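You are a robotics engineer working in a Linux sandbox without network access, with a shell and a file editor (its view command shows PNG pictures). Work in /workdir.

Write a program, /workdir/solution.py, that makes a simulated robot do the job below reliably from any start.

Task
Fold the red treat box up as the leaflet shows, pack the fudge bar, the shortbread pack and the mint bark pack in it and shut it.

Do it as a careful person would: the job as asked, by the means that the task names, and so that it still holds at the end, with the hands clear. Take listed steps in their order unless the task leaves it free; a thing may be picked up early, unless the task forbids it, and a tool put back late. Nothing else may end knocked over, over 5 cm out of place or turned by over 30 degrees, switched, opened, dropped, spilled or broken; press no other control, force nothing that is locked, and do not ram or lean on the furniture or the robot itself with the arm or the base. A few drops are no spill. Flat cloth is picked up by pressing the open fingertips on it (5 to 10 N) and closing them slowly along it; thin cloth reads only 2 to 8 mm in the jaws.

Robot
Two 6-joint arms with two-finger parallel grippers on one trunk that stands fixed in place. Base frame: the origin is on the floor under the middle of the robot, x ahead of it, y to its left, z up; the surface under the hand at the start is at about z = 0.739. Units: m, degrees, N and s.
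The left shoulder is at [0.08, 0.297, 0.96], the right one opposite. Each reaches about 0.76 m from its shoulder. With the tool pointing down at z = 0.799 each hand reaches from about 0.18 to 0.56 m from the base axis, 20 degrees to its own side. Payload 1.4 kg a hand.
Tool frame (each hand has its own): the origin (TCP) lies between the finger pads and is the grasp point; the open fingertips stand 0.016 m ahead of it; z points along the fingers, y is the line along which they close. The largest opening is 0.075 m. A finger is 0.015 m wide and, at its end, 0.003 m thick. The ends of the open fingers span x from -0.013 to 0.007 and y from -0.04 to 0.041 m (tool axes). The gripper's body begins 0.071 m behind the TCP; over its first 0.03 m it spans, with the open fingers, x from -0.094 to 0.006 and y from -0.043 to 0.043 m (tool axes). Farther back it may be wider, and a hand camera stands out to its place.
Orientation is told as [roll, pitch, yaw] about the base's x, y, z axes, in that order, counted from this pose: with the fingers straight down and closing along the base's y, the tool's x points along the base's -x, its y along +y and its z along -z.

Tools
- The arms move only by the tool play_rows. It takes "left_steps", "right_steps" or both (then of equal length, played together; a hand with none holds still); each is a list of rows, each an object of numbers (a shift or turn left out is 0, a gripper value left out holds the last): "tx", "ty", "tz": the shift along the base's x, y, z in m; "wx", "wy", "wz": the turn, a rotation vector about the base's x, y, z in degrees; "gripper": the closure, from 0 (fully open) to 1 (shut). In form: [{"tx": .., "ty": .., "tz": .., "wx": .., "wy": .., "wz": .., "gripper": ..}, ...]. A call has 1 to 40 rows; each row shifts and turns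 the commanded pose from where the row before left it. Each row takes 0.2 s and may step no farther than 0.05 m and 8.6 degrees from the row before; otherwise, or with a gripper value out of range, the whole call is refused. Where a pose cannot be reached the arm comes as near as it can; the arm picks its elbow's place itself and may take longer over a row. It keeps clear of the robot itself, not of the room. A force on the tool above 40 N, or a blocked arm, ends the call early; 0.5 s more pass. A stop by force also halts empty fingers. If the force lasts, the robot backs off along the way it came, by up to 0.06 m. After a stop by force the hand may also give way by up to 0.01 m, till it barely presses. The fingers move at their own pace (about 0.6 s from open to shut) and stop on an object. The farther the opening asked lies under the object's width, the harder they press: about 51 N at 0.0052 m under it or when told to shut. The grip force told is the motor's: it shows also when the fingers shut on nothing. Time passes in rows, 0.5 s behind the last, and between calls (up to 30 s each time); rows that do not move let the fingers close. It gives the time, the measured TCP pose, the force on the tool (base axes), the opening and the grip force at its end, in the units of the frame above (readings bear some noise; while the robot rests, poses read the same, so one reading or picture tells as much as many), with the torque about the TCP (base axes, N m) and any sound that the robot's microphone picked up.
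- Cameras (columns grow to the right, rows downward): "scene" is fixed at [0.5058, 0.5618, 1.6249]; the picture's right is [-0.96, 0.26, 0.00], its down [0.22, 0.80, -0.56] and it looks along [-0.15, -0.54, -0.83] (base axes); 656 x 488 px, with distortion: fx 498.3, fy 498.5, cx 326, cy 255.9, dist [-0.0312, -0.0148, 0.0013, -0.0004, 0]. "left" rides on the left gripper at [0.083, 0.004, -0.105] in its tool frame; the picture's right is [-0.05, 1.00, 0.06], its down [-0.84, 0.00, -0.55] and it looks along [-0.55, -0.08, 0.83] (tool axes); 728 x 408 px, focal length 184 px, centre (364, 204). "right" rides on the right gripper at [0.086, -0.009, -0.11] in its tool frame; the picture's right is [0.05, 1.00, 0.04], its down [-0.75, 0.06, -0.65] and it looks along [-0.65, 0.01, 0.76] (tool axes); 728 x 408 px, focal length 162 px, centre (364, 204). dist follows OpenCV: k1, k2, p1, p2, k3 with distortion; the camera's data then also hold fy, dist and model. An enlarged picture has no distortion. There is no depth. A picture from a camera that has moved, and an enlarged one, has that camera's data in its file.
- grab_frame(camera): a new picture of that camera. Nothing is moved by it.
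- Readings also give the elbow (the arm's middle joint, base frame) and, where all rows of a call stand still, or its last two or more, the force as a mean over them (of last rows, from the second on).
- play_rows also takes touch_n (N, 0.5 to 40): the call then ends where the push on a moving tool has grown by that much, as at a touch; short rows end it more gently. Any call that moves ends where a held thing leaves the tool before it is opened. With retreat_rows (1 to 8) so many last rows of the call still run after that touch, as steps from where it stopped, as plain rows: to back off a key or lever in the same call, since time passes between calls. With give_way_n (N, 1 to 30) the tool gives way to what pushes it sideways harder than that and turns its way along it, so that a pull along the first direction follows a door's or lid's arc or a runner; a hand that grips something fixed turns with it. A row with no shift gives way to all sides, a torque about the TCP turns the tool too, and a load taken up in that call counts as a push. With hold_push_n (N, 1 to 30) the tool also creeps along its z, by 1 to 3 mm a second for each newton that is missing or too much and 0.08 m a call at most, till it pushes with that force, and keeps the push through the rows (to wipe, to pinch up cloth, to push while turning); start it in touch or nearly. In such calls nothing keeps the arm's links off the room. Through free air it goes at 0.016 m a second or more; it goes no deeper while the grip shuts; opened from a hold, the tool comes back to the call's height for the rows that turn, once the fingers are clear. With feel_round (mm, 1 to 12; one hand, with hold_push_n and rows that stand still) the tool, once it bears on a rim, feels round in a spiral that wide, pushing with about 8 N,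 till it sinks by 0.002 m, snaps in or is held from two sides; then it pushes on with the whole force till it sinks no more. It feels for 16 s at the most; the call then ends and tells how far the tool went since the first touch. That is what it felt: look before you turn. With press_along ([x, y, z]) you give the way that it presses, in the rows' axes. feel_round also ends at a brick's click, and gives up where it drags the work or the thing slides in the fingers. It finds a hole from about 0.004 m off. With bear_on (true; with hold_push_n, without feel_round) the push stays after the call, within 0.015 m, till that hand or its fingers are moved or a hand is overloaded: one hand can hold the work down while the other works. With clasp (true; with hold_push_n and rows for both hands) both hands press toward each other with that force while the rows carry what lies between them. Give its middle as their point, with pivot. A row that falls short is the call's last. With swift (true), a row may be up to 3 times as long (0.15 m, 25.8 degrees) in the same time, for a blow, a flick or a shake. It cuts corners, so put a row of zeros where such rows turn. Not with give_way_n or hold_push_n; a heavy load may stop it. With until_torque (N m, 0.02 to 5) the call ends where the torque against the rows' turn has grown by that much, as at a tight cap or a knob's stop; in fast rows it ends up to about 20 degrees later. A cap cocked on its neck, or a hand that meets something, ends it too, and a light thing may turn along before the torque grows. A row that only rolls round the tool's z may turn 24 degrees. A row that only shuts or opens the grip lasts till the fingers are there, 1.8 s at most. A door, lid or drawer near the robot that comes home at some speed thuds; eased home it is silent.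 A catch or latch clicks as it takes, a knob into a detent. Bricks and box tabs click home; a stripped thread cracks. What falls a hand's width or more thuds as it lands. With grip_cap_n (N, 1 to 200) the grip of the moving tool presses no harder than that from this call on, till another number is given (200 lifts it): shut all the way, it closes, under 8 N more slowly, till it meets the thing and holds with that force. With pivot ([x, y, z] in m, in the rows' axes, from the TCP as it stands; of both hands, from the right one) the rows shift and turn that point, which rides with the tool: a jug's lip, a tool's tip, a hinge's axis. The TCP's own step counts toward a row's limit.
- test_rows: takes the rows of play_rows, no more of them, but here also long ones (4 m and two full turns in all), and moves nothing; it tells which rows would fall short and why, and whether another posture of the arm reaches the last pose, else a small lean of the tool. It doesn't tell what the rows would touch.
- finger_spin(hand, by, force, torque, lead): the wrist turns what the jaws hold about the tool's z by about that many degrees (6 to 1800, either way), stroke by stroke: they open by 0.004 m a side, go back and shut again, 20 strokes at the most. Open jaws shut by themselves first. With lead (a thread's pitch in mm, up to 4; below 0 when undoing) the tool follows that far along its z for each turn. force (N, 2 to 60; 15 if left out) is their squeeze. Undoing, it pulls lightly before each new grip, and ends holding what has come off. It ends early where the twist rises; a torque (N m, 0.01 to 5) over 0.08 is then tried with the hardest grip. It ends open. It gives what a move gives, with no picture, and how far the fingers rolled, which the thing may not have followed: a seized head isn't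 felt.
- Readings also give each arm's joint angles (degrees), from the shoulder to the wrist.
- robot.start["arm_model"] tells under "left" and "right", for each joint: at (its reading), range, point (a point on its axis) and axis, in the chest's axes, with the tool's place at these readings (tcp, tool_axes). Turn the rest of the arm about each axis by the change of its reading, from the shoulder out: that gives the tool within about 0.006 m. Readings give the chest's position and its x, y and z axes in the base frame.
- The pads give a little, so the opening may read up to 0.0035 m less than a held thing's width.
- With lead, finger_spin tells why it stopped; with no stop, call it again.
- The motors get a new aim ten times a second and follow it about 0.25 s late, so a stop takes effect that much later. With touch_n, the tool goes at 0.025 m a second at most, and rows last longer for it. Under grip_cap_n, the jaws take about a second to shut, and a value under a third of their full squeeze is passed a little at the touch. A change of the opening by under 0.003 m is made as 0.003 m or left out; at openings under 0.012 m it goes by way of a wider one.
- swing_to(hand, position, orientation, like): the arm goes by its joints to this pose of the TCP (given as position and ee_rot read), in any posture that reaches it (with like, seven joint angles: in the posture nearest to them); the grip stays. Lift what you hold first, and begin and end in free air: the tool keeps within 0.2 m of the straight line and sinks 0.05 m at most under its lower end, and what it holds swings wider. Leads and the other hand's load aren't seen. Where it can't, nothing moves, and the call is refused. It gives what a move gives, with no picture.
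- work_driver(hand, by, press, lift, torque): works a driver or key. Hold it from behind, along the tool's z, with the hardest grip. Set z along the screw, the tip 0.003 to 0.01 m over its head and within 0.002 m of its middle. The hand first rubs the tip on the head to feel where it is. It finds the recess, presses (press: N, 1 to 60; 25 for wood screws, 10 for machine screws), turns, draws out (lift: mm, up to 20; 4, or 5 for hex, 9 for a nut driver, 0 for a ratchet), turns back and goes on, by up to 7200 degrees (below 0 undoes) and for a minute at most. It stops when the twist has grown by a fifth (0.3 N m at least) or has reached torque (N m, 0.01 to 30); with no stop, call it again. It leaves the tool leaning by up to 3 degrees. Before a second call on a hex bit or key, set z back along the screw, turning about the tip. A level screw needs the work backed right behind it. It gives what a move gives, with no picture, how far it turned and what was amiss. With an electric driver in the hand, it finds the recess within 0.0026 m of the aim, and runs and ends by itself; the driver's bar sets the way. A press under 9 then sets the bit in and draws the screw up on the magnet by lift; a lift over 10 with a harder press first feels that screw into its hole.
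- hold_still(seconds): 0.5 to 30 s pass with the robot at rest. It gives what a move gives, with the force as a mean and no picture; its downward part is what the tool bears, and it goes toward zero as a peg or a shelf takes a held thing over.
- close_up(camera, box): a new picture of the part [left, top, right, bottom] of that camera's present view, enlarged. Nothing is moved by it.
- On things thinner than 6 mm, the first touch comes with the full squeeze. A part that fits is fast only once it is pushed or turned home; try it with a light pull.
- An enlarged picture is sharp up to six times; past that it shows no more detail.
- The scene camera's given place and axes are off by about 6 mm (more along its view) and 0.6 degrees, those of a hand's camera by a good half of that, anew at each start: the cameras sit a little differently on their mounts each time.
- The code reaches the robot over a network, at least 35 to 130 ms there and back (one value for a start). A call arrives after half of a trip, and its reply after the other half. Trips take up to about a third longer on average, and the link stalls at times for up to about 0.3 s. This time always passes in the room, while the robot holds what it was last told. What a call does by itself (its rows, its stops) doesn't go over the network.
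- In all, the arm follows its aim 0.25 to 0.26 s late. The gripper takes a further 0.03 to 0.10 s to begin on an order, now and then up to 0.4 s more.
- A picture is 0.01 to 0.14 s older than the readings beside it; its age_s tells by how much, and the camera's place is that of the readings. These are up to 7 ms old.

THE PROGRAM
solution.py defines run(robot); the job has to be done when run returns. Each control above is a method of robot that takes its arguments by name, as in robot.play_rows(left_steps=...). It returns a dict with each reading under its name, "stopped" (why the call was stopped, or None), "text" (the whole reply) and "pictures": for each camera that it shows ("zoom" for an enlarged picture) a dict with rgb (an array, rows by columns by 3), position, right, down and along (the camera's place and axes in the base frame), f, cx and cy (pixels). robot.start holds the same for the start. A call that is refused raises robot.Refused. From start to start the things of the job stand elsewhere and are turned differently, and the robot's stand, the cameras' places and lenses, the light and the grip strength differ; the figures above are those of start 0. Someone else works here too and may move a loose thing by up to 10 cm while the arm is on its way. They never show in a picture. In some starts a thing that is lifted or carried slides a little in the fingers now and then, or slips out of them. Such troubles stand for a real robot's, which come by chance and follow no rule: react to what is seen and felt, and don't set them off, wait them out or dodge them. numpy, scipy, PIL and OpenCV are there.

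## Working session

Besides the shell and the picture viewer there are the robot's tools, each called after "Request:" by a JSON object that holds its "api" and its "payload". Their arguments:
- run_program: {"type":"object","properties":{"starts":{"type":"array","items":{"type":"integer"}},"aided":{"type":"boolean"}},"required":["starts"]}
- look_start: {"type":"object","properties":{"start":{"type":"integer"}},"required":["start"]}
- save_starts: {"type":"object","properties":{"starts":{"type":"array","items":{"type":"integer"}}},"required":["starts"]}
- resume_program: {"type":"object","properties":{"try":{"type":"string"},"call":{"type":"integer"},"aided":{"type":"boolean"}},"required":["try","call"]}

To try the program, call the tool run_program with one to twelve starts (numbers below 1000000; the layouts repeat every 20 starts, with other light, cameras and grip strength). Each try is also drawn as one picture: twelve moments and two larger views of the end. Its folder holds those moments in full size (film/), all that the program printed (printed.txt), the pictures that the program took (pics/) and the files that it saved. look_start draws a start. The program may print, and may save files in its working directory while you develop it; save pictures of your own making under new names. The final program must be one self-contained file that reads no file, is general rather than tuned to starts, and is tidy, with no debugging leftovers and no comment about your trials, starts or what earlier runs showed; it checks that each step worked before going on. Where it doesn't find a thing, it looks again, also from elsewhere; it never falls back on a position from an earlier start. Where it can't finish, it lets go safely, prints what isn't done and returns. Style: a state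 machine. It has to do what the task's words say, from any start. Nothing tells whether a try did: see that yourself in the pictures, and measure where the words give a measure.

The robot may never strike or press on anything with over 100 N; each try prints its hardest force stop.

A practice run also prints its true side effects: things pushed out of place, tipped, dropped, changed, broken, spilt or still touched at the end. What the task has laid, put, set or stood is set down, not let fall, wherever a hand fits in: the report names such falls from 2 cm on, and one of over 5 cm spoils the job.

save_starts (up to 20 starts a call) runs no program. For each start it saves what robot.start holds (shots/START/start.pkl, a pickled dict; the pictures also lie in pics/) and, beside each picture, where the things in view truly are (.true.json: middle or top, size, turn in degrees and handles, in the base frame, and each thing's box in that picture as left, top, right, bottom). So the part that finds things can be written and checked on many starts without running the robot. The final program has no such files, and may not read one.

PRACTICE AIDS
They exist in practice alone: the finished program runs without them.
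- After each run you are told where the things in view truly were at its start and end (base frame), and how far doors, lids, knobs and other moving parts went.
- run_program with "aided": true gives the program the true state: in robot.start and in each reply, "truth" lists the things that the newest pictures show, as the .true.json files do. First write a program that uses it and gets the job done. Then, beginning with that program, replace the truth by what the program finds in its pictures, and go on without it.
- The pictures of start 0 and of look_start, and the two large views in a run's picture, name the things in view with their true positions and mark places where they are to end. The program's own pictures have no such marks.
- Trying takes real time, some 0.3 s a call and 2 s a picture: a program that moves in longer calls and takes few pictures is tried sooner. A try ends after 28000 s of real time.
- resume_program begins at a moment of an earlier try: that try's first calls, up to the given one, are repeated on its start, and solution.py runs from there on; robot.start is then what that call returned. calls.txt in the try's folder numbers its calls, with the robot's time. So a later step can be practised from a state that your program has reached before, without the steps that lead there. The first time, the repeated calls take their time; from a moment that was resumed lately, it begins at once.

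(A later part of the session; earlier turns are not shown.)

```bash
cd /workdir; sed -n 1,470p src/i_steps.py
```

```text
# ---- The steps ----

def side_of(name):
    return 1 if name.endswith('+') else -1


class Step:
    """One step of the job: plan() only reckons and act() moves the robot. doubts() names the creases to
    measure afterwards, with their ranges, and done() tells from what was seen whether the step has worked."""
    tries = 3
    optional = False

    def __init__(self, bench, title, outcome=()):
        self.bench, self.title, self.outcome = bench, title, dict(outcome)
        self.tried = self.troubles = self.remedies = 0

    def angle(self, crease):
        return self.bench.tracker.angles[crease]

    def prepare(self):
        """Finds out what plan() needs to know."""

    def advanced(self):
        return self.done()

    def finish(self):
        """Notes what holds from now on."""

    def remedy(self, agenda):
        """Steps that make this one possible."""
        return rearrangement(self.bench, [step for step in agenda if step.outcome])


class Pinch:
    """One round of a fold. One fingertip pins the card down inside the crease; the other one, beyond
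    the flap's edge, is tilted up and closed so that it takes the edge along."""
    PRESS = 22

    def __init__(self, fold, shift, start, tilt):
        self.fold, self.start, self.tilt, self.flat = fold, start, tilt, start < 7
        self.frame = fold.crease @ pose(None, [0, shift, 0])
        self.out = self.frame[:3, 0]
        self.level, self.pull = (-3, 5) if self.flat else (-1, 3)
        self.inset = min(69 - fold.length * cos(start) - HALF_CARD * sin(start), fold.length + 1)
        self.pin = apply(self.frame, [-self.inset, 0, 0])
        self.slip = np.zeros(3)

    def key(self, height=HALF_CARD, pull=0, press=0, tilt=None, angle=None, opening=75, speed=0.04, squeeze=0):
        return Key(self.pin + self.slip + UP * height, opening, -pull * self.out - press * UP,
                   turn(-self.frame[:3, 1], self.level if tilt is None else tilt), self.out,
                   {self.fold.name: self.start if angle is None else angle}, speed, squeeze)

    def strut(self, tilt, squeeze=0):
        """The key at a tilt, with the jaws as wide as the flap that is caught between them allows."""
        length = self.fold.length
        rise = sin(self.start - self.level) + self.inset * (sin(tilt) - sin(self.level)) / length
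        against_jaws = min(asin(rise), max(70, self.start))
        opening = min(75, self.inset * cos(tilt) + length * cos(against_jaws) + HALF_CARD * sin(against_jaws))
        return self.key(HALF_CARD, self.pull, self.PRESS, tilt, tilt + against_jaws, opening, 0.02, squeeze)

    def closed(self):
        """The key at which the fully tilted jaws have bent the flap as far as they should."""
        tilt, length, inset = self.tilt, self.fold.length, self.inset - self.slip @ self.out
        most = 86 + tilt if inset * sin(tilt) < 17 else 90 + tilt + asin((inset * cos(tilt) - 2) / length)
        angle = min(self.fold.overbend, most)
        opening = (inset * sin(angle) + 3) / sin(angle - tilt) if angle > 90 + tilt else \
            inset * cos(tilt) + length * cos(angle - tilt) + HALF_CARD
        return self.key(HALF_CARD, 4, self.PRESS, tilt, angle, opening, squeeze=1)


class Fold(Step):
    """Folds a flap up from the table with one hand. Card springs back, so it takes some rounds.
    The hand works where the table is best under the crease, lest the box tip."""
    tries = 18

    def __init__(self, bench, title, name, crease, length, shifts, goal, enough, tilt=36):
        super().__init__(bench, title, {name: enough + 2})
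        self.name, self.length, self.shifts, self.enough, self.tilt = name, length, shifts, enough, tilt
        self.crease = pose(turn(UP, crease[2]), [*crease[:2], 0])
        self.overbend = min(goal / 0.64 + 24, 172)
        self.starts = []

    def done(self):
        near_misses = sum(start > 0.75 * self.enough for start in self.starts)
        return self.angle(self.name) > self.enough * (1 - 0.025 * near_misses)

    def advanced(self):
        return self.angle(self.name) > 2 + sum(self.starts[-1:])

    def plan(self, scene):
        attitudes, cost, roles = across(self.crease[:3, 0], (0, -10, -20, -30)), np.tile([0.0, 1, 2, 4], 2), []
        for less, shift in itertools.product((0, 4, 8, 12), self.shifts):
            pinch = Pinch(self, shift, max(scene.angles[self.name], 0), self.tilt - less)
            footing = scene.room.inset(apply(scene.box, pinch.frame[:3, 3] * MM)) / MM
            if scene.supports([pinch.pin, Pinch(self, shift, 0, pinch.tilt).pin]):
                keys = [pinch.key(62, tilt=5), pinch.key(press=pinch.PRESS),
                        pinch.key(pull=pinch.pull, press=pinch.PRESS),
                        pinch.strut(pinch.tilt), pinch.closed()]
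                touches = self.name, 'top', 'front ear+', 'front ear-'
                drawback = abs(shift) / 50 + 1.5 * less + max(20 - footing, 0) / 4
                roles.append(Role(keys, attitudes, cost + drawback, touches, 70, pinch))
        return self.bench.planner.solo(scene, sorted(roles, key=lambda role: role.cost.min()))

    def act(self, work):
        bench, pinch = self.bench, work.role.stroke
        target = work.role.keys[0].stop(bench.tracker.box, work.attitude).pose
        way = gap(bench.arms[work.hand].tip_pose(), target)
        if np.linalg.norm(way[:3]) < 0.04 and np.linalg.norm(way[3:]) < 0.3:
            bench.reach(work)
        else:
            bench.approach(work)
        self.tried += 1
        self.starts.append(pinch.start)
        bench.do(work, pinch.key(8, speed=0.08), settle=2)
        landed = self.pin_place(work)
        with suppress(Trouble):
            bench.do(work, pinch.key(-1, speed=0.02), pinch.key(press=pinch.PRESS))
            if self.tried == 1:
                bench.tracker.touch(work.hand)
            landed = self.pin_place(work)
            bench.do(work, pinch.strut(pinch.level, 12)._replace(force=-pinch.PRESS * UP),
                     grip_cap_n=12 if pinch.flat else 4, rest=4 if pinch.flat else 7)
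            if pinch.flat:
                self.break_crease(work, pinch)
            else:
                self.bend_on(work, pinch)
        pinch.slip = self.pin_place(work) - landed
        jaws = (inverse(bench.tracker.box) @ bench.arms[work.hand].tip_pose())[:3, 1]
        tilt = min(pinch.tilt, asin(jaws[2] * np.sign(jaws @ pinch.out)))
        bench.do(work, pinch.key(press=14, tilt=tilt, opening=bench.arms[work.hand].opening / MM),
                 pinch.key(press=14, tilt=8), pinch.key(tilt=8), pinch.key(62, tilt=8, speed=0.08), grip_cap_n=200)
        bench.tracker.expect({self.name: min(1.5 * pinch.start + 15, self.enough + 4)})

    def doubts(self):
        ears = [name for name in CREASES if PANELS[name][0] == self.name and self.angle(self.name) > 60]
        return [{self.name: (0, self.enough + 35)}] + [{ear: (-60, 16)} for ear in ears]

    def pin_place(self, work):
        arm = self.bench.arms[work.hand]
        T = inverse(self.bench.tracker.box) @ arm.tip_pose()
        return (T[:3, 3] - T[:3, 1] * np.sign(T[:3, 1] @ work.role.stroke.out) * arm.opening / 2) / MM * [1, 1, 0]

    def break_crease(self, work, pinch):
        """Tilts so slowly that the jaws, under their capped force, never lose the edge."""
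        keys = [pinch.strut(tilt, 12) for tilt in np.linspace(pinch.level, pinch.tilt, 10)]
        stride = (pinch.tilt - pinch.level) / 9
        shares = stride / 12 - np.diff([key.opening for key in keys])
        seconds = np.maximum(1, np.floor(shares / shares.sum() * 43)) * Rig.ROW_S
        self.bench.do(work, keys[0])
        self.bench.do(work, *[key._replace(speed=math.radians(stride) * 0.12 / s) for key, s in zip(keys[1:], seconds)])

    def bend_on(self, work, pinch):
        """Tilts with the jaws just on the edge, then closes them bit by bit while the flap gives way."""
        arm, caught = self.bench.arms[work.hand], self.pin_place(work)
        if pinch.start > 35:
            pinch.inset = (pinch.frame[:3, 3] - caught) @ pinch.out
        else:
            pinch.inset += arm.opening / MM + 1.5 - pinch.strut(pinch.level).opening
        arm.jaws = arm.opening
        self.bench.do(work, *[pinch.strut(tilt, 2.5) for tilt in np.linspace(pinch.level, pinch.tilt, 7)[1:]],
                      grip_cap_n=200)
        before, tilted = np.inf, self.pin_place(work)
        while pinch.closed().opening + 2 < arm.opening / MM < before - 2:
            before = arm.opening / MM
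            inset = pinch.inset - (self.pin_place(work) - caught) @ pinch.out
            if before > inset * cos(pinch.tilt) + self.length * cos(50):
                break
            pinch.slip = self.pin_place(work) - tilted
            key = pinch.closed()
            self.bench.do(work, key._replace(opening=max(before - 12, key.opening)), rest=3, grip_cap_n=18)


def side_holds(scene, name, places, lean, cost=0.0):
    """Roles that clamp a side wall, leaning out a little, and press it on the table."""
    sign, wide = side_of(name), min(75, 22 + 98 * abs(cos(scene.angles[name] + lean)))

    def key(v, height, opening, press=0, out=lean):
        turned = turn([0, sign, 0], out)
        return Key([sign * 86.5, v, 0] + turned[:, 2] * height, opening, -press * UP, turned,
                   angles={} if opening else {name: 90 - out})
    return [Role([key(v, 75, wide), key(v, 24, wide), key(v, 24, 0), key(v, 24, 0, 12, 0), key(v, 24, 0, 12)],
                 across([1, 0, 0], (0, 15, -15, 30, -30, -45)),
                 np.tile([0, 0.5, 0.5, 2, 2, 4], 2) + cost + 2 * (abs(v) < 30),
                 (name, 'front ear' + name[-1], 'back ear' + name[-1]), 90)
            for v in places if scene.supports([(sign * 75, v, 0)])]


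def hold_side(bench, part):
    keys = part.role.keys
    bench.approach(part)
    bench.do(part, keys[1], settle=2)
    bench.do(part, keys[2], grip_cap_n=200, rest=3)
    bench.do(part, keys[-1])


def floor_holds(scene):
    """Roles that press the floor of the box on the table."""
    return [Role([Key((u, -52, 75)), Key((u, -52, 10)), Key((u, -52, 2), force=(0, 0, -18), speed=0.02)],
                 ANY_WAY[::2], abs(u) / 40 + 3 * (1 + ANY_WAY[::2, 2, 2]))
            for u in (-40, 0, 40) if scene.supports([(u, -52, 0)])]


def hold_floor(bench, part):
    _, near, pressed = part.role.keys
    bench.approach(part)
    bench.do(part, near, pressed._replace(force=(0, 0, -3)), pressed)


def leave_floor(bench, part):
    above, near, pressed = part.role.keys
    bench.do(part, pressed._replace(force=(0, 0, 0)), near, above)


class Ear(Step):
    """One hand holds a side wall; a fingertip of the other sweeps its ear far in, so that it rests square.
    A back ear that sticks out would jam the back wall."""
    tries = 5

    def __init__(self, bench, title, name):
        super().__init__(bench, title, {name: 85})
        self.name = name
        self.overbend, self.enough = (156, 79) if 'front' in name else (165, 84)

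    def done(self):
        return self.angle(self.name) > self.enough - self.tried

    def key(self, angle, scene, up=0, now=None, push=0.0):
        T = panel_poses({**scene.angles, self.name: angle})[self.name]
        at = np.array([side_of(self.name) * 113, -128 if 'front' in self.name else 128, -6]) * MM
        return Key(apply(T, at) / MM + UP * up, force=T[:3, 2] * push,
                   angles={self.name: angle if now is None else now}, speed=0.05)

    def plan(self, scene):
        start = scene.angles[self.name]
        arc = [self.key(angle, scene, push=angle / 103) for angle in np.linspace(start, 155, 7)]
        keys = [self.key(start - 35, scene, 45, start), self.key(start - 35, scene, 0, start), *arc,
                self.key(115, scene), self.key(85, scene), self.key(68, scene, 0, 90), self.key(68, scene, 45, 90)]
        upright = ANY_WAY[overhang(ANY_WAY, unit(arc[-1].force * [1, 1, 0])) < 12]
        sweep = Role(keys[:2] + arc[3::3] + keys[-1:], upright, 4 * (1 + upright[:, 2, 2]), (self.name,), stroke=keys)
        places = (70, 40, 10) if 'front' in self.name else (-70, -40, -10, 10)
        return self.bench.planner.duet(scene, [sweep], side_holds(scene, PANELS[self.name][0], places, 3))

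    def act(self, work, holder):
        bench, keys = self.bench, work.role.stroke
        hold_side(bench, holder)
        bench.approach(work)
        farthest = self.key(self.overbend + 4 * min(self.tried, 2), bench.scene, push=1.5)
        self.tried += 1
        bench.do(work, *keys[1:8], farthest, rest=2)
        bench.do(work, *keys[9:])
        bench.tracker.expect(self.outcome)
        bench.let_go(holder.hand)

    def doubts(self):
        return [{self.name: (-50, 130)}]


class Roll:
    """The stroke that raises the front wall, rolls the inner wall over the ears and presses its tabs home."""
    LEAN = 22

    def __init__(self, sign, raised, bent):
        self.sign = sign
        if raised + bent < 45:
            edge = self.wall_point(raised, bent, 47, -HALF_CARD)
            self.down = [self.key(edge + [0, -25, 25], raised, bent, -36),
                         self.key([0, edge[1] - 10, 0], raised, bent, -36)]
            self.rise = [self.key([0, edge[1] + 8, 0], raised, bent, -36, (2, 0))]
        else:
            self.down = [self.key(self.wall_point(raised, bent, 28, -35) + UP * 30, raised, bent, -30),
                         self.key(self.wall_point(raised, bent, 28, -16), raised, bent, -30)]
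            self.rise = []
        self.rise += [self.face(wall, max(bent, fold), reach, tilt, force) for wall, fold, reach, tilt, force in (
            (8, 22, 32, -36, (2, 1)), (20, 34, 30, -36, (2, 1.5)), (40, 30, 28, -34, (1.5, 0.7)),
            (60, 28, 28, -30, (1.5, 0.3)), (78, 28, 28, -28, (1.5, 0))) if wall > min(raised, 70)]
        self.over = [self.face(90, max(bent, 35), 28, -28, (1, 0), 6)]
        self.over += [self.span(*values) for values in (
            (42, 28, -120, -28, (1, -1), 12), (65, 28, -114, -28, (1, -3), 18), (90, 29, -108, -26, (0.5, -4)),
            (110, 31, -102, -22, (0, -4)), (130, 32, -96, -14, (0, -3)), (145, 38, -94, -6, (-1, -4)))
            if values[0] > bent - 10]
        self.over += [self.key([0, -69, 10], 90, 160, 0, (-1, -4), self.LEAN, 25)]
        self.role = Role([*self.down, self.rise[-1], self.span(90, 29, -108, -26, (0.5, -4)), self.over[-1],
                          self.palm(25, squeeze=10), self.palm(0, 24, height=115)],
                         across([0, -sign, 0], [0])[:1], 0.0,
                         ('front', 'top', 'inner', 'front ear+', 'front ear-', 'side+', 'side-'), 110, self)

    @staticmethod
    def wall_point(raised, bent, reach, off):
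        T = panel_poses({'front': raised, 'top': bent / 2, 'inner': bent / 2})['inner']
        return apply(T, np.array([0, -147.5 - reach, off]) * MM) / MM

    def key(self, at, raised, bent, tilt, force=(0, 0), lean=0, opening=0):
        return Key(np.add(at, [self.sign * 50, 0, 0]), opening, (0, *force),
                   turn([-1, 0, 0], tilt) @ turn([0, -self.sign, 0], lean),
                   (0, -1, 0), {'front': raised, 'top': bent / 2, 'inner': bent / 2}, 0.03)

    def face(self, raised, bent, reach, tilt, force, lean=0):
        """The shut fingers on the inner wall's outer face."""
        return self.key(self.wall_point(raised, bent, reach, -4), raised, bent, tilt, force, lean)

    def span(self, bent, reach, outside, tilt, force, lean=LEAN):
        """One finger on the inner wall, the other one outside the front wall."""
        at = self.wall_point(90, bent, reach, -3)
        return self.key(at, 90, bent, tilt, force, lean, min(75, (at[1] - outside) / cos(tilt)))

    def palm(self, press, opening=10, squeeze=0, height=52):
        """The jaws round the double wall, and the corner of the gripper's body on its top."""
        return Key((-69 * self.sign, -88.2, height), opening, -press * UP, turn([0, -self.sign, 0], self.LEAN),
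                   angles={'front': 90, 'top': 90, 'inner': 90}, speed=0.03, squeeze=squeeze, contact=(-94, 0, -83))


class Front(Step):
    """One hand holds a side wall; the other one does the Roll and presses the wall top flat, till both tabs click."""
    tries = 4

    def __init__(self, bench):
        locked = 'front', 'top', 'inner', 'front ear+', 'front ear-', 'side+', 'side-'
        super().__init__(bench, 'raise the front wall and roll the inner wall over', dict.fromkeys(locked, 90))
        self.clicked = False

    def done(self):
        return self.angle('front') > 82 and self.angle('top') + self.angle('inner') > 165

    def finish(self):
        self.bench.tracker.firm = self.outcome

    def plan(self, scene):
        angles = scene.angles
        rolls = [Roll(sign, max(angles['front'], 0), min(angles['top'] + angles['inner'], 72)).role
                 for sign in (1, -1) if scene.supports([(-69 * sign, -88, 0)])]
        holds = [role for held, free in (('side+', 'side-'), ('side-', 'side+'))
                 if angles[free] > min(84, angles[held] - 1)
                 for role in side_holds(scene, held, (75, 45), 4, 0.5 * (angles[held] > angles[free]))]
        return self.bench.planner.duet(scene, rolls, holds)

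    def act(self, work, holder):
        bench, roll = self.bench, work.role.stroke
        hold_side(bench, holder)
        bench.approach(work)
        self.tried += 1
        bench.do(work, roll.down[1], settle=2)
        table_higher = 1.5 * max(bench.arms[work.hand].miss()[2] / MM - 1, 0) * UP
        bench.do(work, *[key._replace(at=key.at + table_higher) for key in (roll.down[1], *roll.rise)])
        bench.do(holder, holder.role.keys[3])
        clicks = bench.rig.clicks
        for key in roll.over:
            with suppress(Trouble):
                bench.do(work, key)
        for press in (6, 13, 25, 25, 25, 28, 28, 28):
            with suppress(Trouble):
                bench.do(work, roll.palm(2, squeeze=10), rest=3)
                bench.do(work, roll.palm(2, 12), rest=3)
                bench.do(work, *[roll.palm(force, 12) for force in range(3, press + 1, 2)], rest=1)
                bench.do(work, roll.palm(press, squeeze=10), rest=3)
            if press >= 25 and bench.rig.clicks >= clicks + 2:
                break
        self.clicked = bench.rig.clicks > clicks
        bench.do(work, roll.palm(0, squeeze=10), rest=2)
        bench.do(work, roll.palm(0, 24), roll.palm(0, 24, height=115)._replace(speed=0.06))
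        bench.tracker.expect(self.outcome)
        bench.let_go(holder.hand)

    def doubts(self):
        if self.clicked:
            return [{'front': (40, 96)}]
        return [{'front': (0, 96)}, {'front': (0, 96), 'top': (0, 96), 'inner': (0, 96)}, {'inner': (0, 110)}]


class Lift(Step):
    """Breaks the back wall's crease: one hand holds the floor down, the other lifts the lid by a wing."""

    def __init__(self, bench):
        super().__init__(bench, 'crease the back wall', {'back': 16})

    def done(self):
        return self.angle('back') + self.angle('lid') > 9

    def plan(self, scene):
        def key(name, back, opening=0, up=0, push=0.0):
            angles = {'back': back, 'lid': 0, name: 90}
            poses = panel_poses(angles)
            at = apply(poses[name], np.array([side_of(name) * 111.2, 270, 0]) * MM) / MM
            return Key(at + UP * up, opening, poses['lid'][:3, 2] * push, angles=angles, contact=(0, 0, -7))
        roles, start = [], max(scene.angles['back'] + scene.angles['lid'], 0)
        for name in ('wing+', 'wing-'):
            wide = min(75, 22 + 82 * abs(cos(scene.angles[name])))
            keys = [key(name, start, wide, 50), key(name, start, wide), key(name, start),
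                    *(key(name, back, push=1.5) for back in np.linspace(13, 62, 5)),
                    key(name, 40), key(name, 18), key(name, 18, wide), key(name, 18, wide, 50)]
            roles.append(Role(keys, across([1, 0, 0], [0])[:1], 0.0, (name, 'flap', 'lid'), 80))
        return self.bench.planner.duet(scene, roles, floor_holds(scene))

    def act(self, work, holder):
        bench, keys = self.bench, work.role.keys
        hold_floor(bench, holder)
        bench.approach(work)
        self.tried += 1
        bench.do(work, keys[1], settle=2)
        bench.do(work, keys[2], grip_cap_n=14, rest=4)
        bench.do(work, *keys[3:8])
        bench.do(work, *keys[8:10])
        bench.do(work, *keys[10:], grip_cap_n=200)
        bench.tracker.expect(self.outcome)
        leave_floor(bench, holder)

    def doubts(self):
        return [{'back': (0, 60)}]


def lid_key(back, lid, from_edge=20, push=0.0, off=0, up=0, speed=0.05):
    """The shut fingers behind the lid: under its edge while it lies back, on its outer face once it stands."""
    T = panel_poses({'back': back, 'lid': lid})['lid']
    low = from_edge > 100
    turned = turn([1, 0, 0], np.interp(back + lid, [20, 70, 110, 160], [-42, -34 - 22 * low, -20, -15]))
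    if back + lid < 80 and not low:
        at = apply(T, np.array([0, 315, -2]) * MM) / MM + turned @ [0, 4 + off, -from_edge]
    else:
        at = apply(T, np.array([0, 314 - from_edge, -4 - off]) * MM) / MM
    return Key(at + UP * up, 0, T[:3, 2] * push, turned, angles={'back': back, 'lid': lid}, speed=speed)


def lid_role(keys, stroke):
    return Role(keys, across([0, 1, 0], (0, 15, -15)), np.tile([0, 1, 1], 2),
                ('lid', 'flap', 'wing+', 'wing-'), 60, stroke)


class Stand(Step):
    """Pushes the back wall upright, and the lid a little beyond, while the other hand holds the floor down."""

    def __init__(self, bench):
        super().__init__(bench, 'raise the back wall', {'back': 38, 'lid': 8})

    def done(self):
        return self.tried > 0 and self.angle('back') + self.angle('lid') > 30

    def plan(self, scene):
        back, lid = scene.angles['back'], scene.angles['lid']
        up = [lid_key(back, lid, off=35, up=10), lid_key(back, lid, off=14)]
        for total, push in zip(np.linspace(back + lid + 5, 118, 8), [0.7] * 7 + [1.4]):
            up.append(lid_key(min(total - lid, 90), max(lid, total - 90), push=push))
        down = [lid_key(80, 15), lid_key(55, 12), lid_key(35, 10), lid_key(22, 5, off=10),
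                lid_key(22, 5, off=35, up=10)]
        return self.bench.planner.duet(scene, [lid_role(up + down, (up, down))], floor_holds(scene))

    def act(self, work, holder):
        bench, (up, down) = self.bench, work.role.stroke
        hold_floor(bench, holder)
        bench.approach(work)
        self.tried += 1
        bench.do(work, *up[1:])
        bench.do(work, *down)
        bench.tracker.expect(self.outcome)
        leave_floor(bench, holder)

    def doubts(self):
        return [{'back': (5, 85), 'lid': (-5, 35)}]


class Shut(Step):
    """One hand pushes the lid over; an upright finger of the other steers its flap in like a shoehorn."""
    tries = 4
    AJAR = 69

    def __init__(self, bench):
        super().__init__(bench, 'shut the lid', {'back': 88, 'lid': 92, 'flap': 88})

    def done(self):
        return self.angle('back') > 80 and self.angle('back') + self.angle('lid') > 175 and self.angle('flap') > 45
```

```bash
cd /workdir; cat dev/M.py; sed -n 470,880p src/i_steps.py
```

```text
"""offline: load marks of real runs"""
import sys,io,glob
sys.path.insert(0,'/workdir/dev')
src=''.join(open(f).read() for f in sorted(glob.glob('/workdir/src/*.py')))+open('/workdir/dev/tail.py').read().replace("open('out.txt','w')","sys.stdout").replace("if file is None: P('PRINT',*a)","pass").replace("with open(name,'wb') as f: Pk(f).dump(o)","pass")
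exec(src); SPY=None
np.set_printoptions(precision=2, suppress=True, linewidth=200)
def load(r,name): f,=glob.glob(f'/workdir/runs/{r}/{name}.pkl'); return Un(open(f,'rb')).load()
def mark(r,n):
    job=Job.__new__(Job); job.__dict__,left,_=load(r,'mark%03d'%n); job.bench.planner.shunned=[]; old_mark(job.bench); job.__dict__.setdefault('weighed',{None,Drag} if job.__dict__.get('placed') else {None}); job.agenda=leaflet(job.bench)[-left:]; return job
def fat(S):
    for s in S: s.rgb=cv2.imdecode(s.rgb,1); s.free=s.free.astype(np.float32); s.learn_colours(s.card,s.table)
    return S
        return self.angle('back') > 80 and self.angle('back') + self.angle('lid') > 175 and self.angle('flap') > 45

    def horn(self, v, height=59, push=0.0, lean=12, speed=0.03):
        return Key((0, v, height), 0, (0, push, 0), turn([1, 0, 0], lean), angles={'back': 88, 'lid': self.AJAR},
                   speed=speed)

    @staticmethod
    def straddle(lid, push, forward=0.0, away=0):
        """One finger on the lid, and the other one behind the back wall, so that the box cannot slide away."""
        key = lid_key(90, lid, 117 - 0.18 * lid, push, off=-2.3, speed=0.05 if away else 0.02)
        return key._replace(at=key.at + [0, away / 3, away], opening=75, force=key.force + [0, -forward, 0],
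                            turned=turn([1, 0, 0], lid - 100), other=(0, 1, 0))

    def plan(self, scene):
        back, lid, tuck = scene.angles['back'], scene.angles['lid'], 0.075 * (100 - scene.angles['flap'])
        if lid < 28:
            path = ((back, lid, 20), (back + 8, lid, 22), (65, lid + 3, 26), (85, lid + 8, 30),
                    (90, lid + 18, 30), (90, 56, 24), (90, 62, 50))
        else:
            path = (back, lid, 135), (back + 8, lid, 135), (back / 2 + 49, lid, 135), (90, lid + 4, 135)
        over = [lid_key(*path[0], off=35, up=10), lid_key(*path[0], off=14)]
        over += [lid_key(*values, push=0.55 + values[2] / 150) for values in (*path[1:], (90, self.AJAR - 2, 102))]
        over += [over[-1]._replace(opening=75, other=(0, 1, 0), speed=0.025), self.straddle(self.AJAR, 1.3)]
        stop = [self.horn(-135, 60, lean=45), self.horn(-98, 34, lean=45)]
        sweep = [self.horn(-135, 62, lean=20, speed=0.06), self.horn(-125, lean=4, speed=0.06),
                 self.horn(-100, push=tuck / 3, lean=4),
                 self.horn(-88, 61, 0.8 * tuck, lean=8), self.horn(-80, push=tuck), self.horn(-81, 55, 0.9 * tuck)]
        pusher = lid_role(over + over[-1:] * 5 + [self.straddle(90, 8)], over)
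        horn = Role(stop[:1] + stop[1:] * (len(over) - 1) + sweep, across([0, 1, 0], (0, -15)),
                    np.tile([0, 1], 2), ('flap', 'lid'), 80, (stop, sweep))
        return self.bench.planner.duet(scene, [pusher._replace(touches=(*pusher.touches, 'back'))],
                                       [horn], together=True)

    def act(self, work, horn):
        bench, over, (stop, sweep) = self.bench, work.role.stroke, horn.role.stroke
        bench.approach(horn)
        bench.do(horn, stop[1], settle=1)
        bench.reach(work)
        self.tried += 1
        bench.do(work, *over[1:], settle=2)
        bench.do(horn, stop[0], sweep[0])
        if any(self.tuck(work, horn, sweep) for _ in range(3)):
            bench.do_together((work, self.straddle(84, 4)), (horn, self.horn(-82, 70)), rest=2)
            bench.do_together((work, self.straddle(88, 5.5)), (horn, self.horn(-110, 100)))
            bench.tracker.expect(self.outcome)
            bench.park(horn.hand)
            bench.do(work, self.straddle(91, 16, 2), rest=2)
            bench.do(work, self.straddle(90, 0), self.straddle(90, 0, away=60))
        else:
            bench.do(work, *over[::-1])
            bench.tracker.expect({'back': 50, 'lid': 40})
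        bench.park(work.hand)

    def tuck(self, work, horn, sweep):
        """Sweeps the flap's edge over the front wall; it is in if the lid then yields to a light push."""
        bench = self.bench
        bench.do(horn, sweep[1], settle=2)
        bench.tracker.expect({'back': 90, 'lid': self.AJAR})
        bench.look([horn.hand])
        for key in sweep[2:]:
            forward = 0.8 * key.force[1]
            bench.do_together((work, self.straddle(self.AJAR, 1.3 + 0.3 * forward, forward)), (horn, key), rest=2)
            bench.rig.settle(work.hand, 0.003, tries=2)
            bench.rig.settle(horn.hand, 0.002, tries=2)
        for lid, push in ((74, 3), (78, 4.5), (82, 5.5), (85, 6 + self.tried / 2)):
            bench.do(work, self.straddle(lid, push, forward), rest=2)
        if bench.arms[work.hand].miss(work.attitude[1, 1] * np.array([0, -0.04, 0]))[2] < 0.006:
            return True
        bench.do(work, self.straddle(self.AJAR - 2, 1, forward), settle=2)
        bench.do_together((work, self.straddle(self.AJAR, 1.3)), (horn, sweep[0]))
        return False

    def doubts(self):
        return [{'back': (33, 93), 'lid': (2, 97)}, {'flap': (0, 100)}]


class Nudge(Step):
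    """Pushes the shut box, with the fingertips on the middle of a wall, till it stands wholly on the table."""
    tries = 4
    HALF = np.array([88, 93, 0])
    CORNERS = np.array([(1, 1, 0), (1, -1, 0), (-1, -1, 0), (-1, 1, 0)]) * HALF * MM

    def __init__(self, bench):
        super().__init__(bench, 'push the box wholly onto the table')

    def inset(self, box):
        return self.bench.room.inset(apply(box, self.CORNERS)).min()

    def done(self):
        return self.inset(self.bench.tracker.box) > 0.012

    def plan(self, scene):
        roles = []
        for way in np.array([(1, 0, 0), (-1, 0, 0), (0, 1, 0), (0, -1, 0)]):
            goal, length = scene.box, 0
            while length < 150 and self.inset(goal) < 0.025:
                further = goal @ pose(None, 10 * MM * way)
                if scene.room.clearance((rim_points(panel_frames(further, scene.angles)), 0)) < 0.015:
                    break
                goal, length = further, length + 10
            if self.inset(goal) > self.inset(scene.box) + 0.004:
                path = ((-15, 85, 0), (-15, 24, 0), (0, 24, 1.5),
                        (length, 24, 1.5), (length - 15, 24, 0), (length - 15, 85, 0))
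                keys = [Key((pushed - self.HALF - 4) * way + height * UP, force=push * way, speed=0.035)
                        for pushed, height, push in path]
                upright = ANY_WAY[overhang(ANY_WAY, way) < 0]
                cost = 4 * (1 + upright[:, 2, 2]) + length / 50 + 200 * max(0.025 - self.inset(goal), 0)
                roles.append(Role(keys, upright, cost, tuple(PANELS), 70, goal))
        return self.bench.planner.solo(scene, sorted(roles, key=lambda role: role.cost.min()))

    def act(self, work):
        bench, keys = self.bench, work.role.keys
        bench.approach(work)
        self.tried += 1
        bench.do(work, keys[1], settle=2)
        bench.do(work, *keys[2:4], rest=1)
        bench.do(work, *keys[4:])
        bench.tracker.box = work.role.stroke

    def doubts(self):
        return []

    def remedy(self, agenda):
        return []


class PackStep(Step):
    """A step that moves a pack."""

    def __init__(self, bench, title, name):
        super().__init__(bench, title)
        self.name = name

    def prepare(self):
        if self.name not in self.bench.packs:
            self.bench.seek_pack(self.name)

    def sight(self, work):
        """Takes the hand over the pack and looks: its shift (box frame, mm) and turn from where it was expected."""
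        bench = self.bench
        bench.reach(work)
        planned = bench.packs.pop(self.name)
        if not bench.spot_pack(self.name, work.hand, planned[:3, 3]):
            raise Trouble(f'the {self.name} is not where it was')
        shift = (bench.packs[self.name] - planned)[:3, 3] @ bench.tracker.box[:3, :3] * [1, 1, 0] / MM
        twist = (heading(bench.packs[self.name]) - heading(planned) + 90) % 180 - 90
        if np.linalg.norm(shift) > min(12 + 8 * self.troubles, 25) or abs(twist) > 5:
            raise Outdated
        self.tried += 1
        del bench.packs[self.name]
        return shift, twist

    def doubts(self):
        return None


class Hook(PackStep):
    """Draws a pack that lies too far out for the jaws nearer, with the shut fingers behind one of its ends."""
    optional = True
    ATTITUDES = attitudes((0, 15, 28, 38, 45, 50, 54))

    def __init__(self, bench, name):
        super().__init__(bench, f'draw the {name} nearer', name)

    def done(self):
        return self.tried > 0

    def plan(self, scene):
        T, rest, roles = inverse(scene.box) @ scene.packs[self.name], scene.without(self.name), []
        to_arms = [apply(inverse(scene.box), arm.chain.root) - T[:3, 3] for arm in self.bench.arms.values()]
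        to_arm = unit(min(to_arms, key=np.linalg.norm) * [1, 1, 0])
        ways = np.c_[to_arm, np.cross(UP, to_arm), UP] @ self.ATTITUDES
        ways = ways[overhang(ways, to_arm) < 62]
        pull = T[:3, 1] * np.sign(T[:3, 1] @ to_arm)
        spine = apply(scene.box @ pose(None, 0.11 * pull) @ T, PACK_SPINE), PACK_HALF[1]
        way = 110 if min(scene.room.clearance(spine), scene.room.inset(spine[0]).min()) > 0 else 60
        path = (0, 70, 0), (-10, 25, 0), (-10, 6, 0), (0, 6, 0.6), (way, 6, 0.6), (way - 12, 8, 0), (way - 12, 75, 0)
        cost = np.maximum(overhang(ways, to_arm), 0) / 10 + 3 * (1 + ways[:, 2, 2])
        for along in (33, -33):
            at = T[:3, 3] / MM * [1, 1, 0] + along * T[:3, 0] - 21 * pull - 11 * to_arm
            keys = [Key(at + drawn * pull + height * UP, force=push * (pull - UP), speed=0.04)
                    for drawn, height, push in path]
            roles.append(Role(keys, ways, cost + (33 - along * T[:3, 0] @ to_arm) / 10))
        return self.bench.planner.solo(rest, sorted(roles, key=lambda role: role.cost.min()))

    def act(self, work):
        bench, (shift, _) = self.bench, self.sight(work)
        keys = [key._replace(at=key.at + shift) for key in work.role.keys]
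        bench.do(work, *keys[1:3], settle=2)
        bench.do(work, *keys[3:5], rest=1)
        bench.do(work, *keys[5:])
        bench.spot_pack(self.name, work.hand, bench.arms[work.hand].tip_pose()[:3, 3])

    def remedy(self, agenda):
        return []


class Carry(PackStep):
    """Takes a pack across its width, gently, and sets it down at one of the places that goals() offers."""
    tries = 6
    WIDTH = 41
    TOUCH_N = 7
    GRASPS = (0, 0),

    def key(self, at, height, opening=WIDTH, turned=np.eye(3), speed=0.06):
        return Key((*at[:2], height), opening, turned=turned, speed=speed, squeeze=opening * (opening == self.WIDTH),
                   contact=(0, 0, -7))

    def plan(self, scene):
        T, rest = inverse(scene.box) @ self.bench.packs[self.name], scene.without(self.name)
        leans, roles = np.array([0, 10, -10, 20, -20, 30, -30, -40, -44, -48]), []
        for skew, shift in self.GRASPS:
            at, held = T[:3, 3] / MM + shift * T[:3, 0], T[:3, :3] @ turn(UP, skew)
            keys = [self.key(at, 75, 72), self.key(at, 10, 72 if skew else 64), self.key(at, 10), self.key(at, 85)]
            pick = Role(keys, across(held[:, 1], leans),
                        np.tile(np.abs(leans) / 20, 2) + abs(skew) / 10 + (shift / 14) ** 2)
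            hands = [hand for hand in HANDS if self.bench.planner.parts(rest, hand, pick)]
            for goal, cost in self.goals(scene, hands) if hands and len(roles) < 100 else ():
                for half_turn in (0, 180):
                    turned = goal[:3, :3] @ turn(UP, half_turn) @ held.T
                    to = goal[:3, 3] / MM + shift * turned @ T[:3, 0]
                    put = [self.key(to, height, opening, turned, speed) for height, opening, speed in (
                        (85, self.WIDTH, 0.06), (23, self.WIDTH, 0.06), (10 + to[2], self.WIDTH, 0.02),
                        (10 + to[2], 47, 0.02), (92, 47, 0.06))]
                    roles.append(Role(pick.keys + put, pick.attitudes, pick.cost + cost,
                                      ('back ear+', 'back ear-'), 60, held))
        return self.bench.planner.solo(rest, sorted(roles, key=lambda role: role.cost.min()))

    def act(self, work):
        bench, arm, (shift, twist) = self.bench, self.bench.arms[work.hand], self.sight(work)
        keys = [key._replace(at=key.at + shift, turned=turn(UP, twist)) for key in work.role.keys[:4]]
        keys += work.role.keys[4:]
        bench.do(work, keys[1], settle=2)
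        for _ in range(2):
            if arm.force[2] > self.TOUCH_N:
                keys[1:3] = [key._replace(at=key.at + 3 * UP) for key in keys[1:3]]
                bench.do(work, keys[1], rest=1)
        bench.do(work, keys[2], grip_cap_n=5, rest=8)
        self.check_grip(arm)
        bench.carried[work.hand] = keys[2].stop(bench.tracker.box, work.attitude).pose
        bench.do(work, keys[3], carrying=True, rest=1)
        self.check_grip(arm)
        corners = np.array(list(itertools.product((-0.042, 0, 0.042), (-0.01, 0.01), [0])))
        load = corners @ work.role.stroke.T @ work.attitude - [0, 0, 0.007]
        above = arm.joints_for(keys[4].stop(bench.tracker.box, work.attitude).pose)[0]
        route = bench.planner.route(bench.scene, work.hand, above, arm.opening, load)
        bench.rig.swing(work.hand, route, 0.0, carrying=True)
        self.arrive(work)
        self.check_grip(arm)
        bench.do(work, keys[4], keys[5], settle=2, carrying=True)
        bench.do(work, keys[6], rest=1)
        del bench.carried[work.hand]
        arm.jaws = arm.opening + 0.007
        released, clear = (key._replace(opening=arm.jaws / MM) for key in keys[7:])
        bench.do(work, released)
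        bench.do(work, released, grip_cap_n=200, rest=1)
        bench.do(work, clear)
        bench.spot_pack(self.name, work.hand, arm.tip_pose()[:3, 3], 0.08)

    def check_grip(self, arm):
        if not 0.03 < arm.opening < 0.056:
            raise Trouble(f'the {self.name} is not in the jaws')

    def arrive(self, work):
        """Makes sure of the place before the pack is lowered."""


class Pack(Carry):
    """Lays a pack into the rearmost free place on the floor of the box."""
    SLOTS = 58, 8, -42

    def __init__(self, bench, name):
        super().__init__(bench, f'pack the {name}', name)

    def place(self):
        return (inverse(self.bench.tracker.box) @ self.bench.packs[self.name])[:2, 3] / MM

    def done(self):
        return self.name in self.bench.packs and np.abs(self.place()).max() < 75

    def finish(self):
        self.bench.stowed.append(self.place())
        del self.bench.packs[self.name]

    def goals(self, scene, hands):
        slot = max(self.SLOTS, key=lambda v: min([math.dist((0, v), other) for other in self.bench.stowed] + [40]))
        return [(pose(None, np.array([0, slot, 2]) * MM), 0.0)]

    def arrive(self, work):
        self.bench.look([work.hand])

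    def remedy(self, agenda):
        if self.remedies == 2:
            return rearrangement(self.bench, [self] + [step for step in agenda if step.outcome])
        return [SetAside(self.bench, self.name, footprint(self.bench.scene))]


class SetAside(Carry):
    """Moves a pack to a free and handy place on the table, clear of the given points."""
    optional = True
    GRASPS = sorted(itertools.product((0, 10, -10, 20, -20), (0, 18, -18, 30, -30)),
                    key=lambda grasp: np.abs(grasp).sum())

    def __init__(self, bench, name, needed):
        super().__init__(bench, f'move the {name} aside', name)
        self.needed = KDTree(needed[:, :2])
        self.origin = bench.packs[name][:3, 3]

    def done(self):
        T = self.bench.packs.get(self.name)
        moved = self.tried > 0 and T is not None and np.linalg.norm(T[:3, 3] - self.origin) > 0.01
        return moved and pack_gap(T, self.needed) > 0.015

    def goals(self, scene, hands):
        room, goals = scene.room, []
        spots = Room.cells(room.level)[ndimage.distance_transform_edt(room.bare) * Room.CELL > 0.08]
        for hand in hands:
            ways = spots - self.bench.arms[hand].chain.root
            radius, azimuth = np.hypot(ways[:, 0], ways[:, 1]), np.arctan2(ways[:, 1], ways[:, 0])
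            places = pose(spin(2, azimuth), spots)
            gaps = [pack_gap(places, self.needed)]
            gaps += [pack_gap(places, KDTree(apply(T, PACK_SPINE)[:, :2])) - PACK_HALF[1]
                     for T in scene.without(self.name).packs.values()]
            costs = (shortfall(np.min(gaps, axis=0) - 0.025, 0.025) + 30 * np.maximum(np.abs(radius - 0.4) - 0.07, 0)
                     + shortfall(1.2 - np.abs(azimuth), 0.6) + 6 * np.linalg.norm(spots - self.origin, axis=1))
            for _ in range(8):
                if np.isfinite(costs).any():
                    best = costs.argmin()
                    goals.append((inverse(scene.box) @ places[best] @ pose(None, UP * 2 * MM), costs[best]))
                    costs[np.linalg.norm(spots - spots[best], axis=1) < 0.04] = np.inf
        return goals

    def remedy(self, agenda):
        return [Hook(self.bench, self.name)]


class Drag(Step):
    """Takes the box by a raised side wall to where both hands can work on it."""
    optional = True

    def __init__(self, bench, goal):
        super().__init__(bench, 'move the box into reach')
        self.goal = goal

    def done(self):
        miss = gap(self.bench.tracker.box, self.goal)
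        return self.tried > 1 or self.tried > 0 and np.linalg.norm(miss[:2]) < 0.015 and abs(miss[5]) < 0.07

    def plan(self, scene):
        whole = inverse(scene.box) @ self.goal

        def key(name, v, share, reach, opening, lift=0):
            T = blend(np.eye(4), whole, share)
            at = apply(T @ poses[name], np.array([side_of(name) * (86.5 + reach), v, 0]) * MM) / MM
            return Key(at + UP * lift, opening, turned=T[:3, :3])
        roles, poses = [], panel_poses(scene.angles)
        for v, name in itertools.product((60, 10, -45), raised_sides(scene)):
            wall = poses[name][:3, :3]
            keys = [key(name, v, 0, 75, 30), key(name, v, 0, 28, 30), key(name, v, 0, 28, 0),
                    *(key(name, v, share, 28, 0, 3) for share in np.linspace(0, 1, 4)),
                    key(name, v, 1, 28, 0), key(name, v, 1, 28, 30), key(name, v, 1, 75, 30)]
            roles.append(Role(keys, across(wall[:, 2], (0, 15, -15, 30, -30, -45), -side_of(name) * wall[:, 0]),
                              np.tile([0, 0.5, 0.5, 1.5, 1.5, 3], 2) + (60 - v) / 70, tuple(PANELS)))
        return self.bench.planner.solo(scene, roles)

    def act(self, work):
        bench, keys = self.bench, work.role.keys
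        bench.approach(work)
        self.tried += 1
        bench.do(work, keys[1], settle=1)
        bench.do(work, keys[2], grip_cap_n=200, rest=2)
        if bench.arms[work.hand].opening < 0.0008:
            raise Trouble('the side wall is not in the jaws')
        bench.do(work, *keys[3:-2])
        bench.do(work, *keys[-2:])
        bench.tracker.box = self.goal

    def doubts(self):
        return []

    def remedy(self, agenda):
        return []


class Shove(Drag):
    """Pushes the blank along with both fingertips on the slope of a side wall that has only begun to rise."""

    def done(self):
        return self.tried > 1 or np.linalg.norm(gap(self.bench.tracker.box, self.goal)[:2]) < 0.035

    def plan(self, scene):
        way = (inverse(scene.box) @ self.goal)[0, 3] / MM
        sign = np.sign(way)
        foot, force = sign * 88, np.array([2.5 * sign, 0, -3])
        keys = [Key((foot, 70, 70), 75), Key((foot, 70, 9), 75), Key((foot, 70, 3), 75, force * UP),
                Key((foot + 10 * sign, 70, 3), 75, force, speed=0.02), Key((foot + way, 70, 3), 75, force, speed=0.04),
                Key((foot + way, 70, 3), 75), Key((foot + way, 70, 70), 75)]
        role = Role(keys, across([0, 1, 0], (0, 15, -15)), np.tile([0, 1, 1], 2), tuple(PANELS))
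        return self.bench.planner.solo(scene, [role])

    def act(self, work):
        bench, keys = self.bench, work.role.keys
        bench.approach(work)
        self.tried += 1
        bench.do(work, keys[1], settle=2)
        bench.do(work, *keys[2:5])
        bench.do(work, *keys[5:])
        bench.tracker.box = self.goal

    def doubts(self):
        return [{name: (0, 60)} for name in raised_sides(self.bench.scene, 10)]
```

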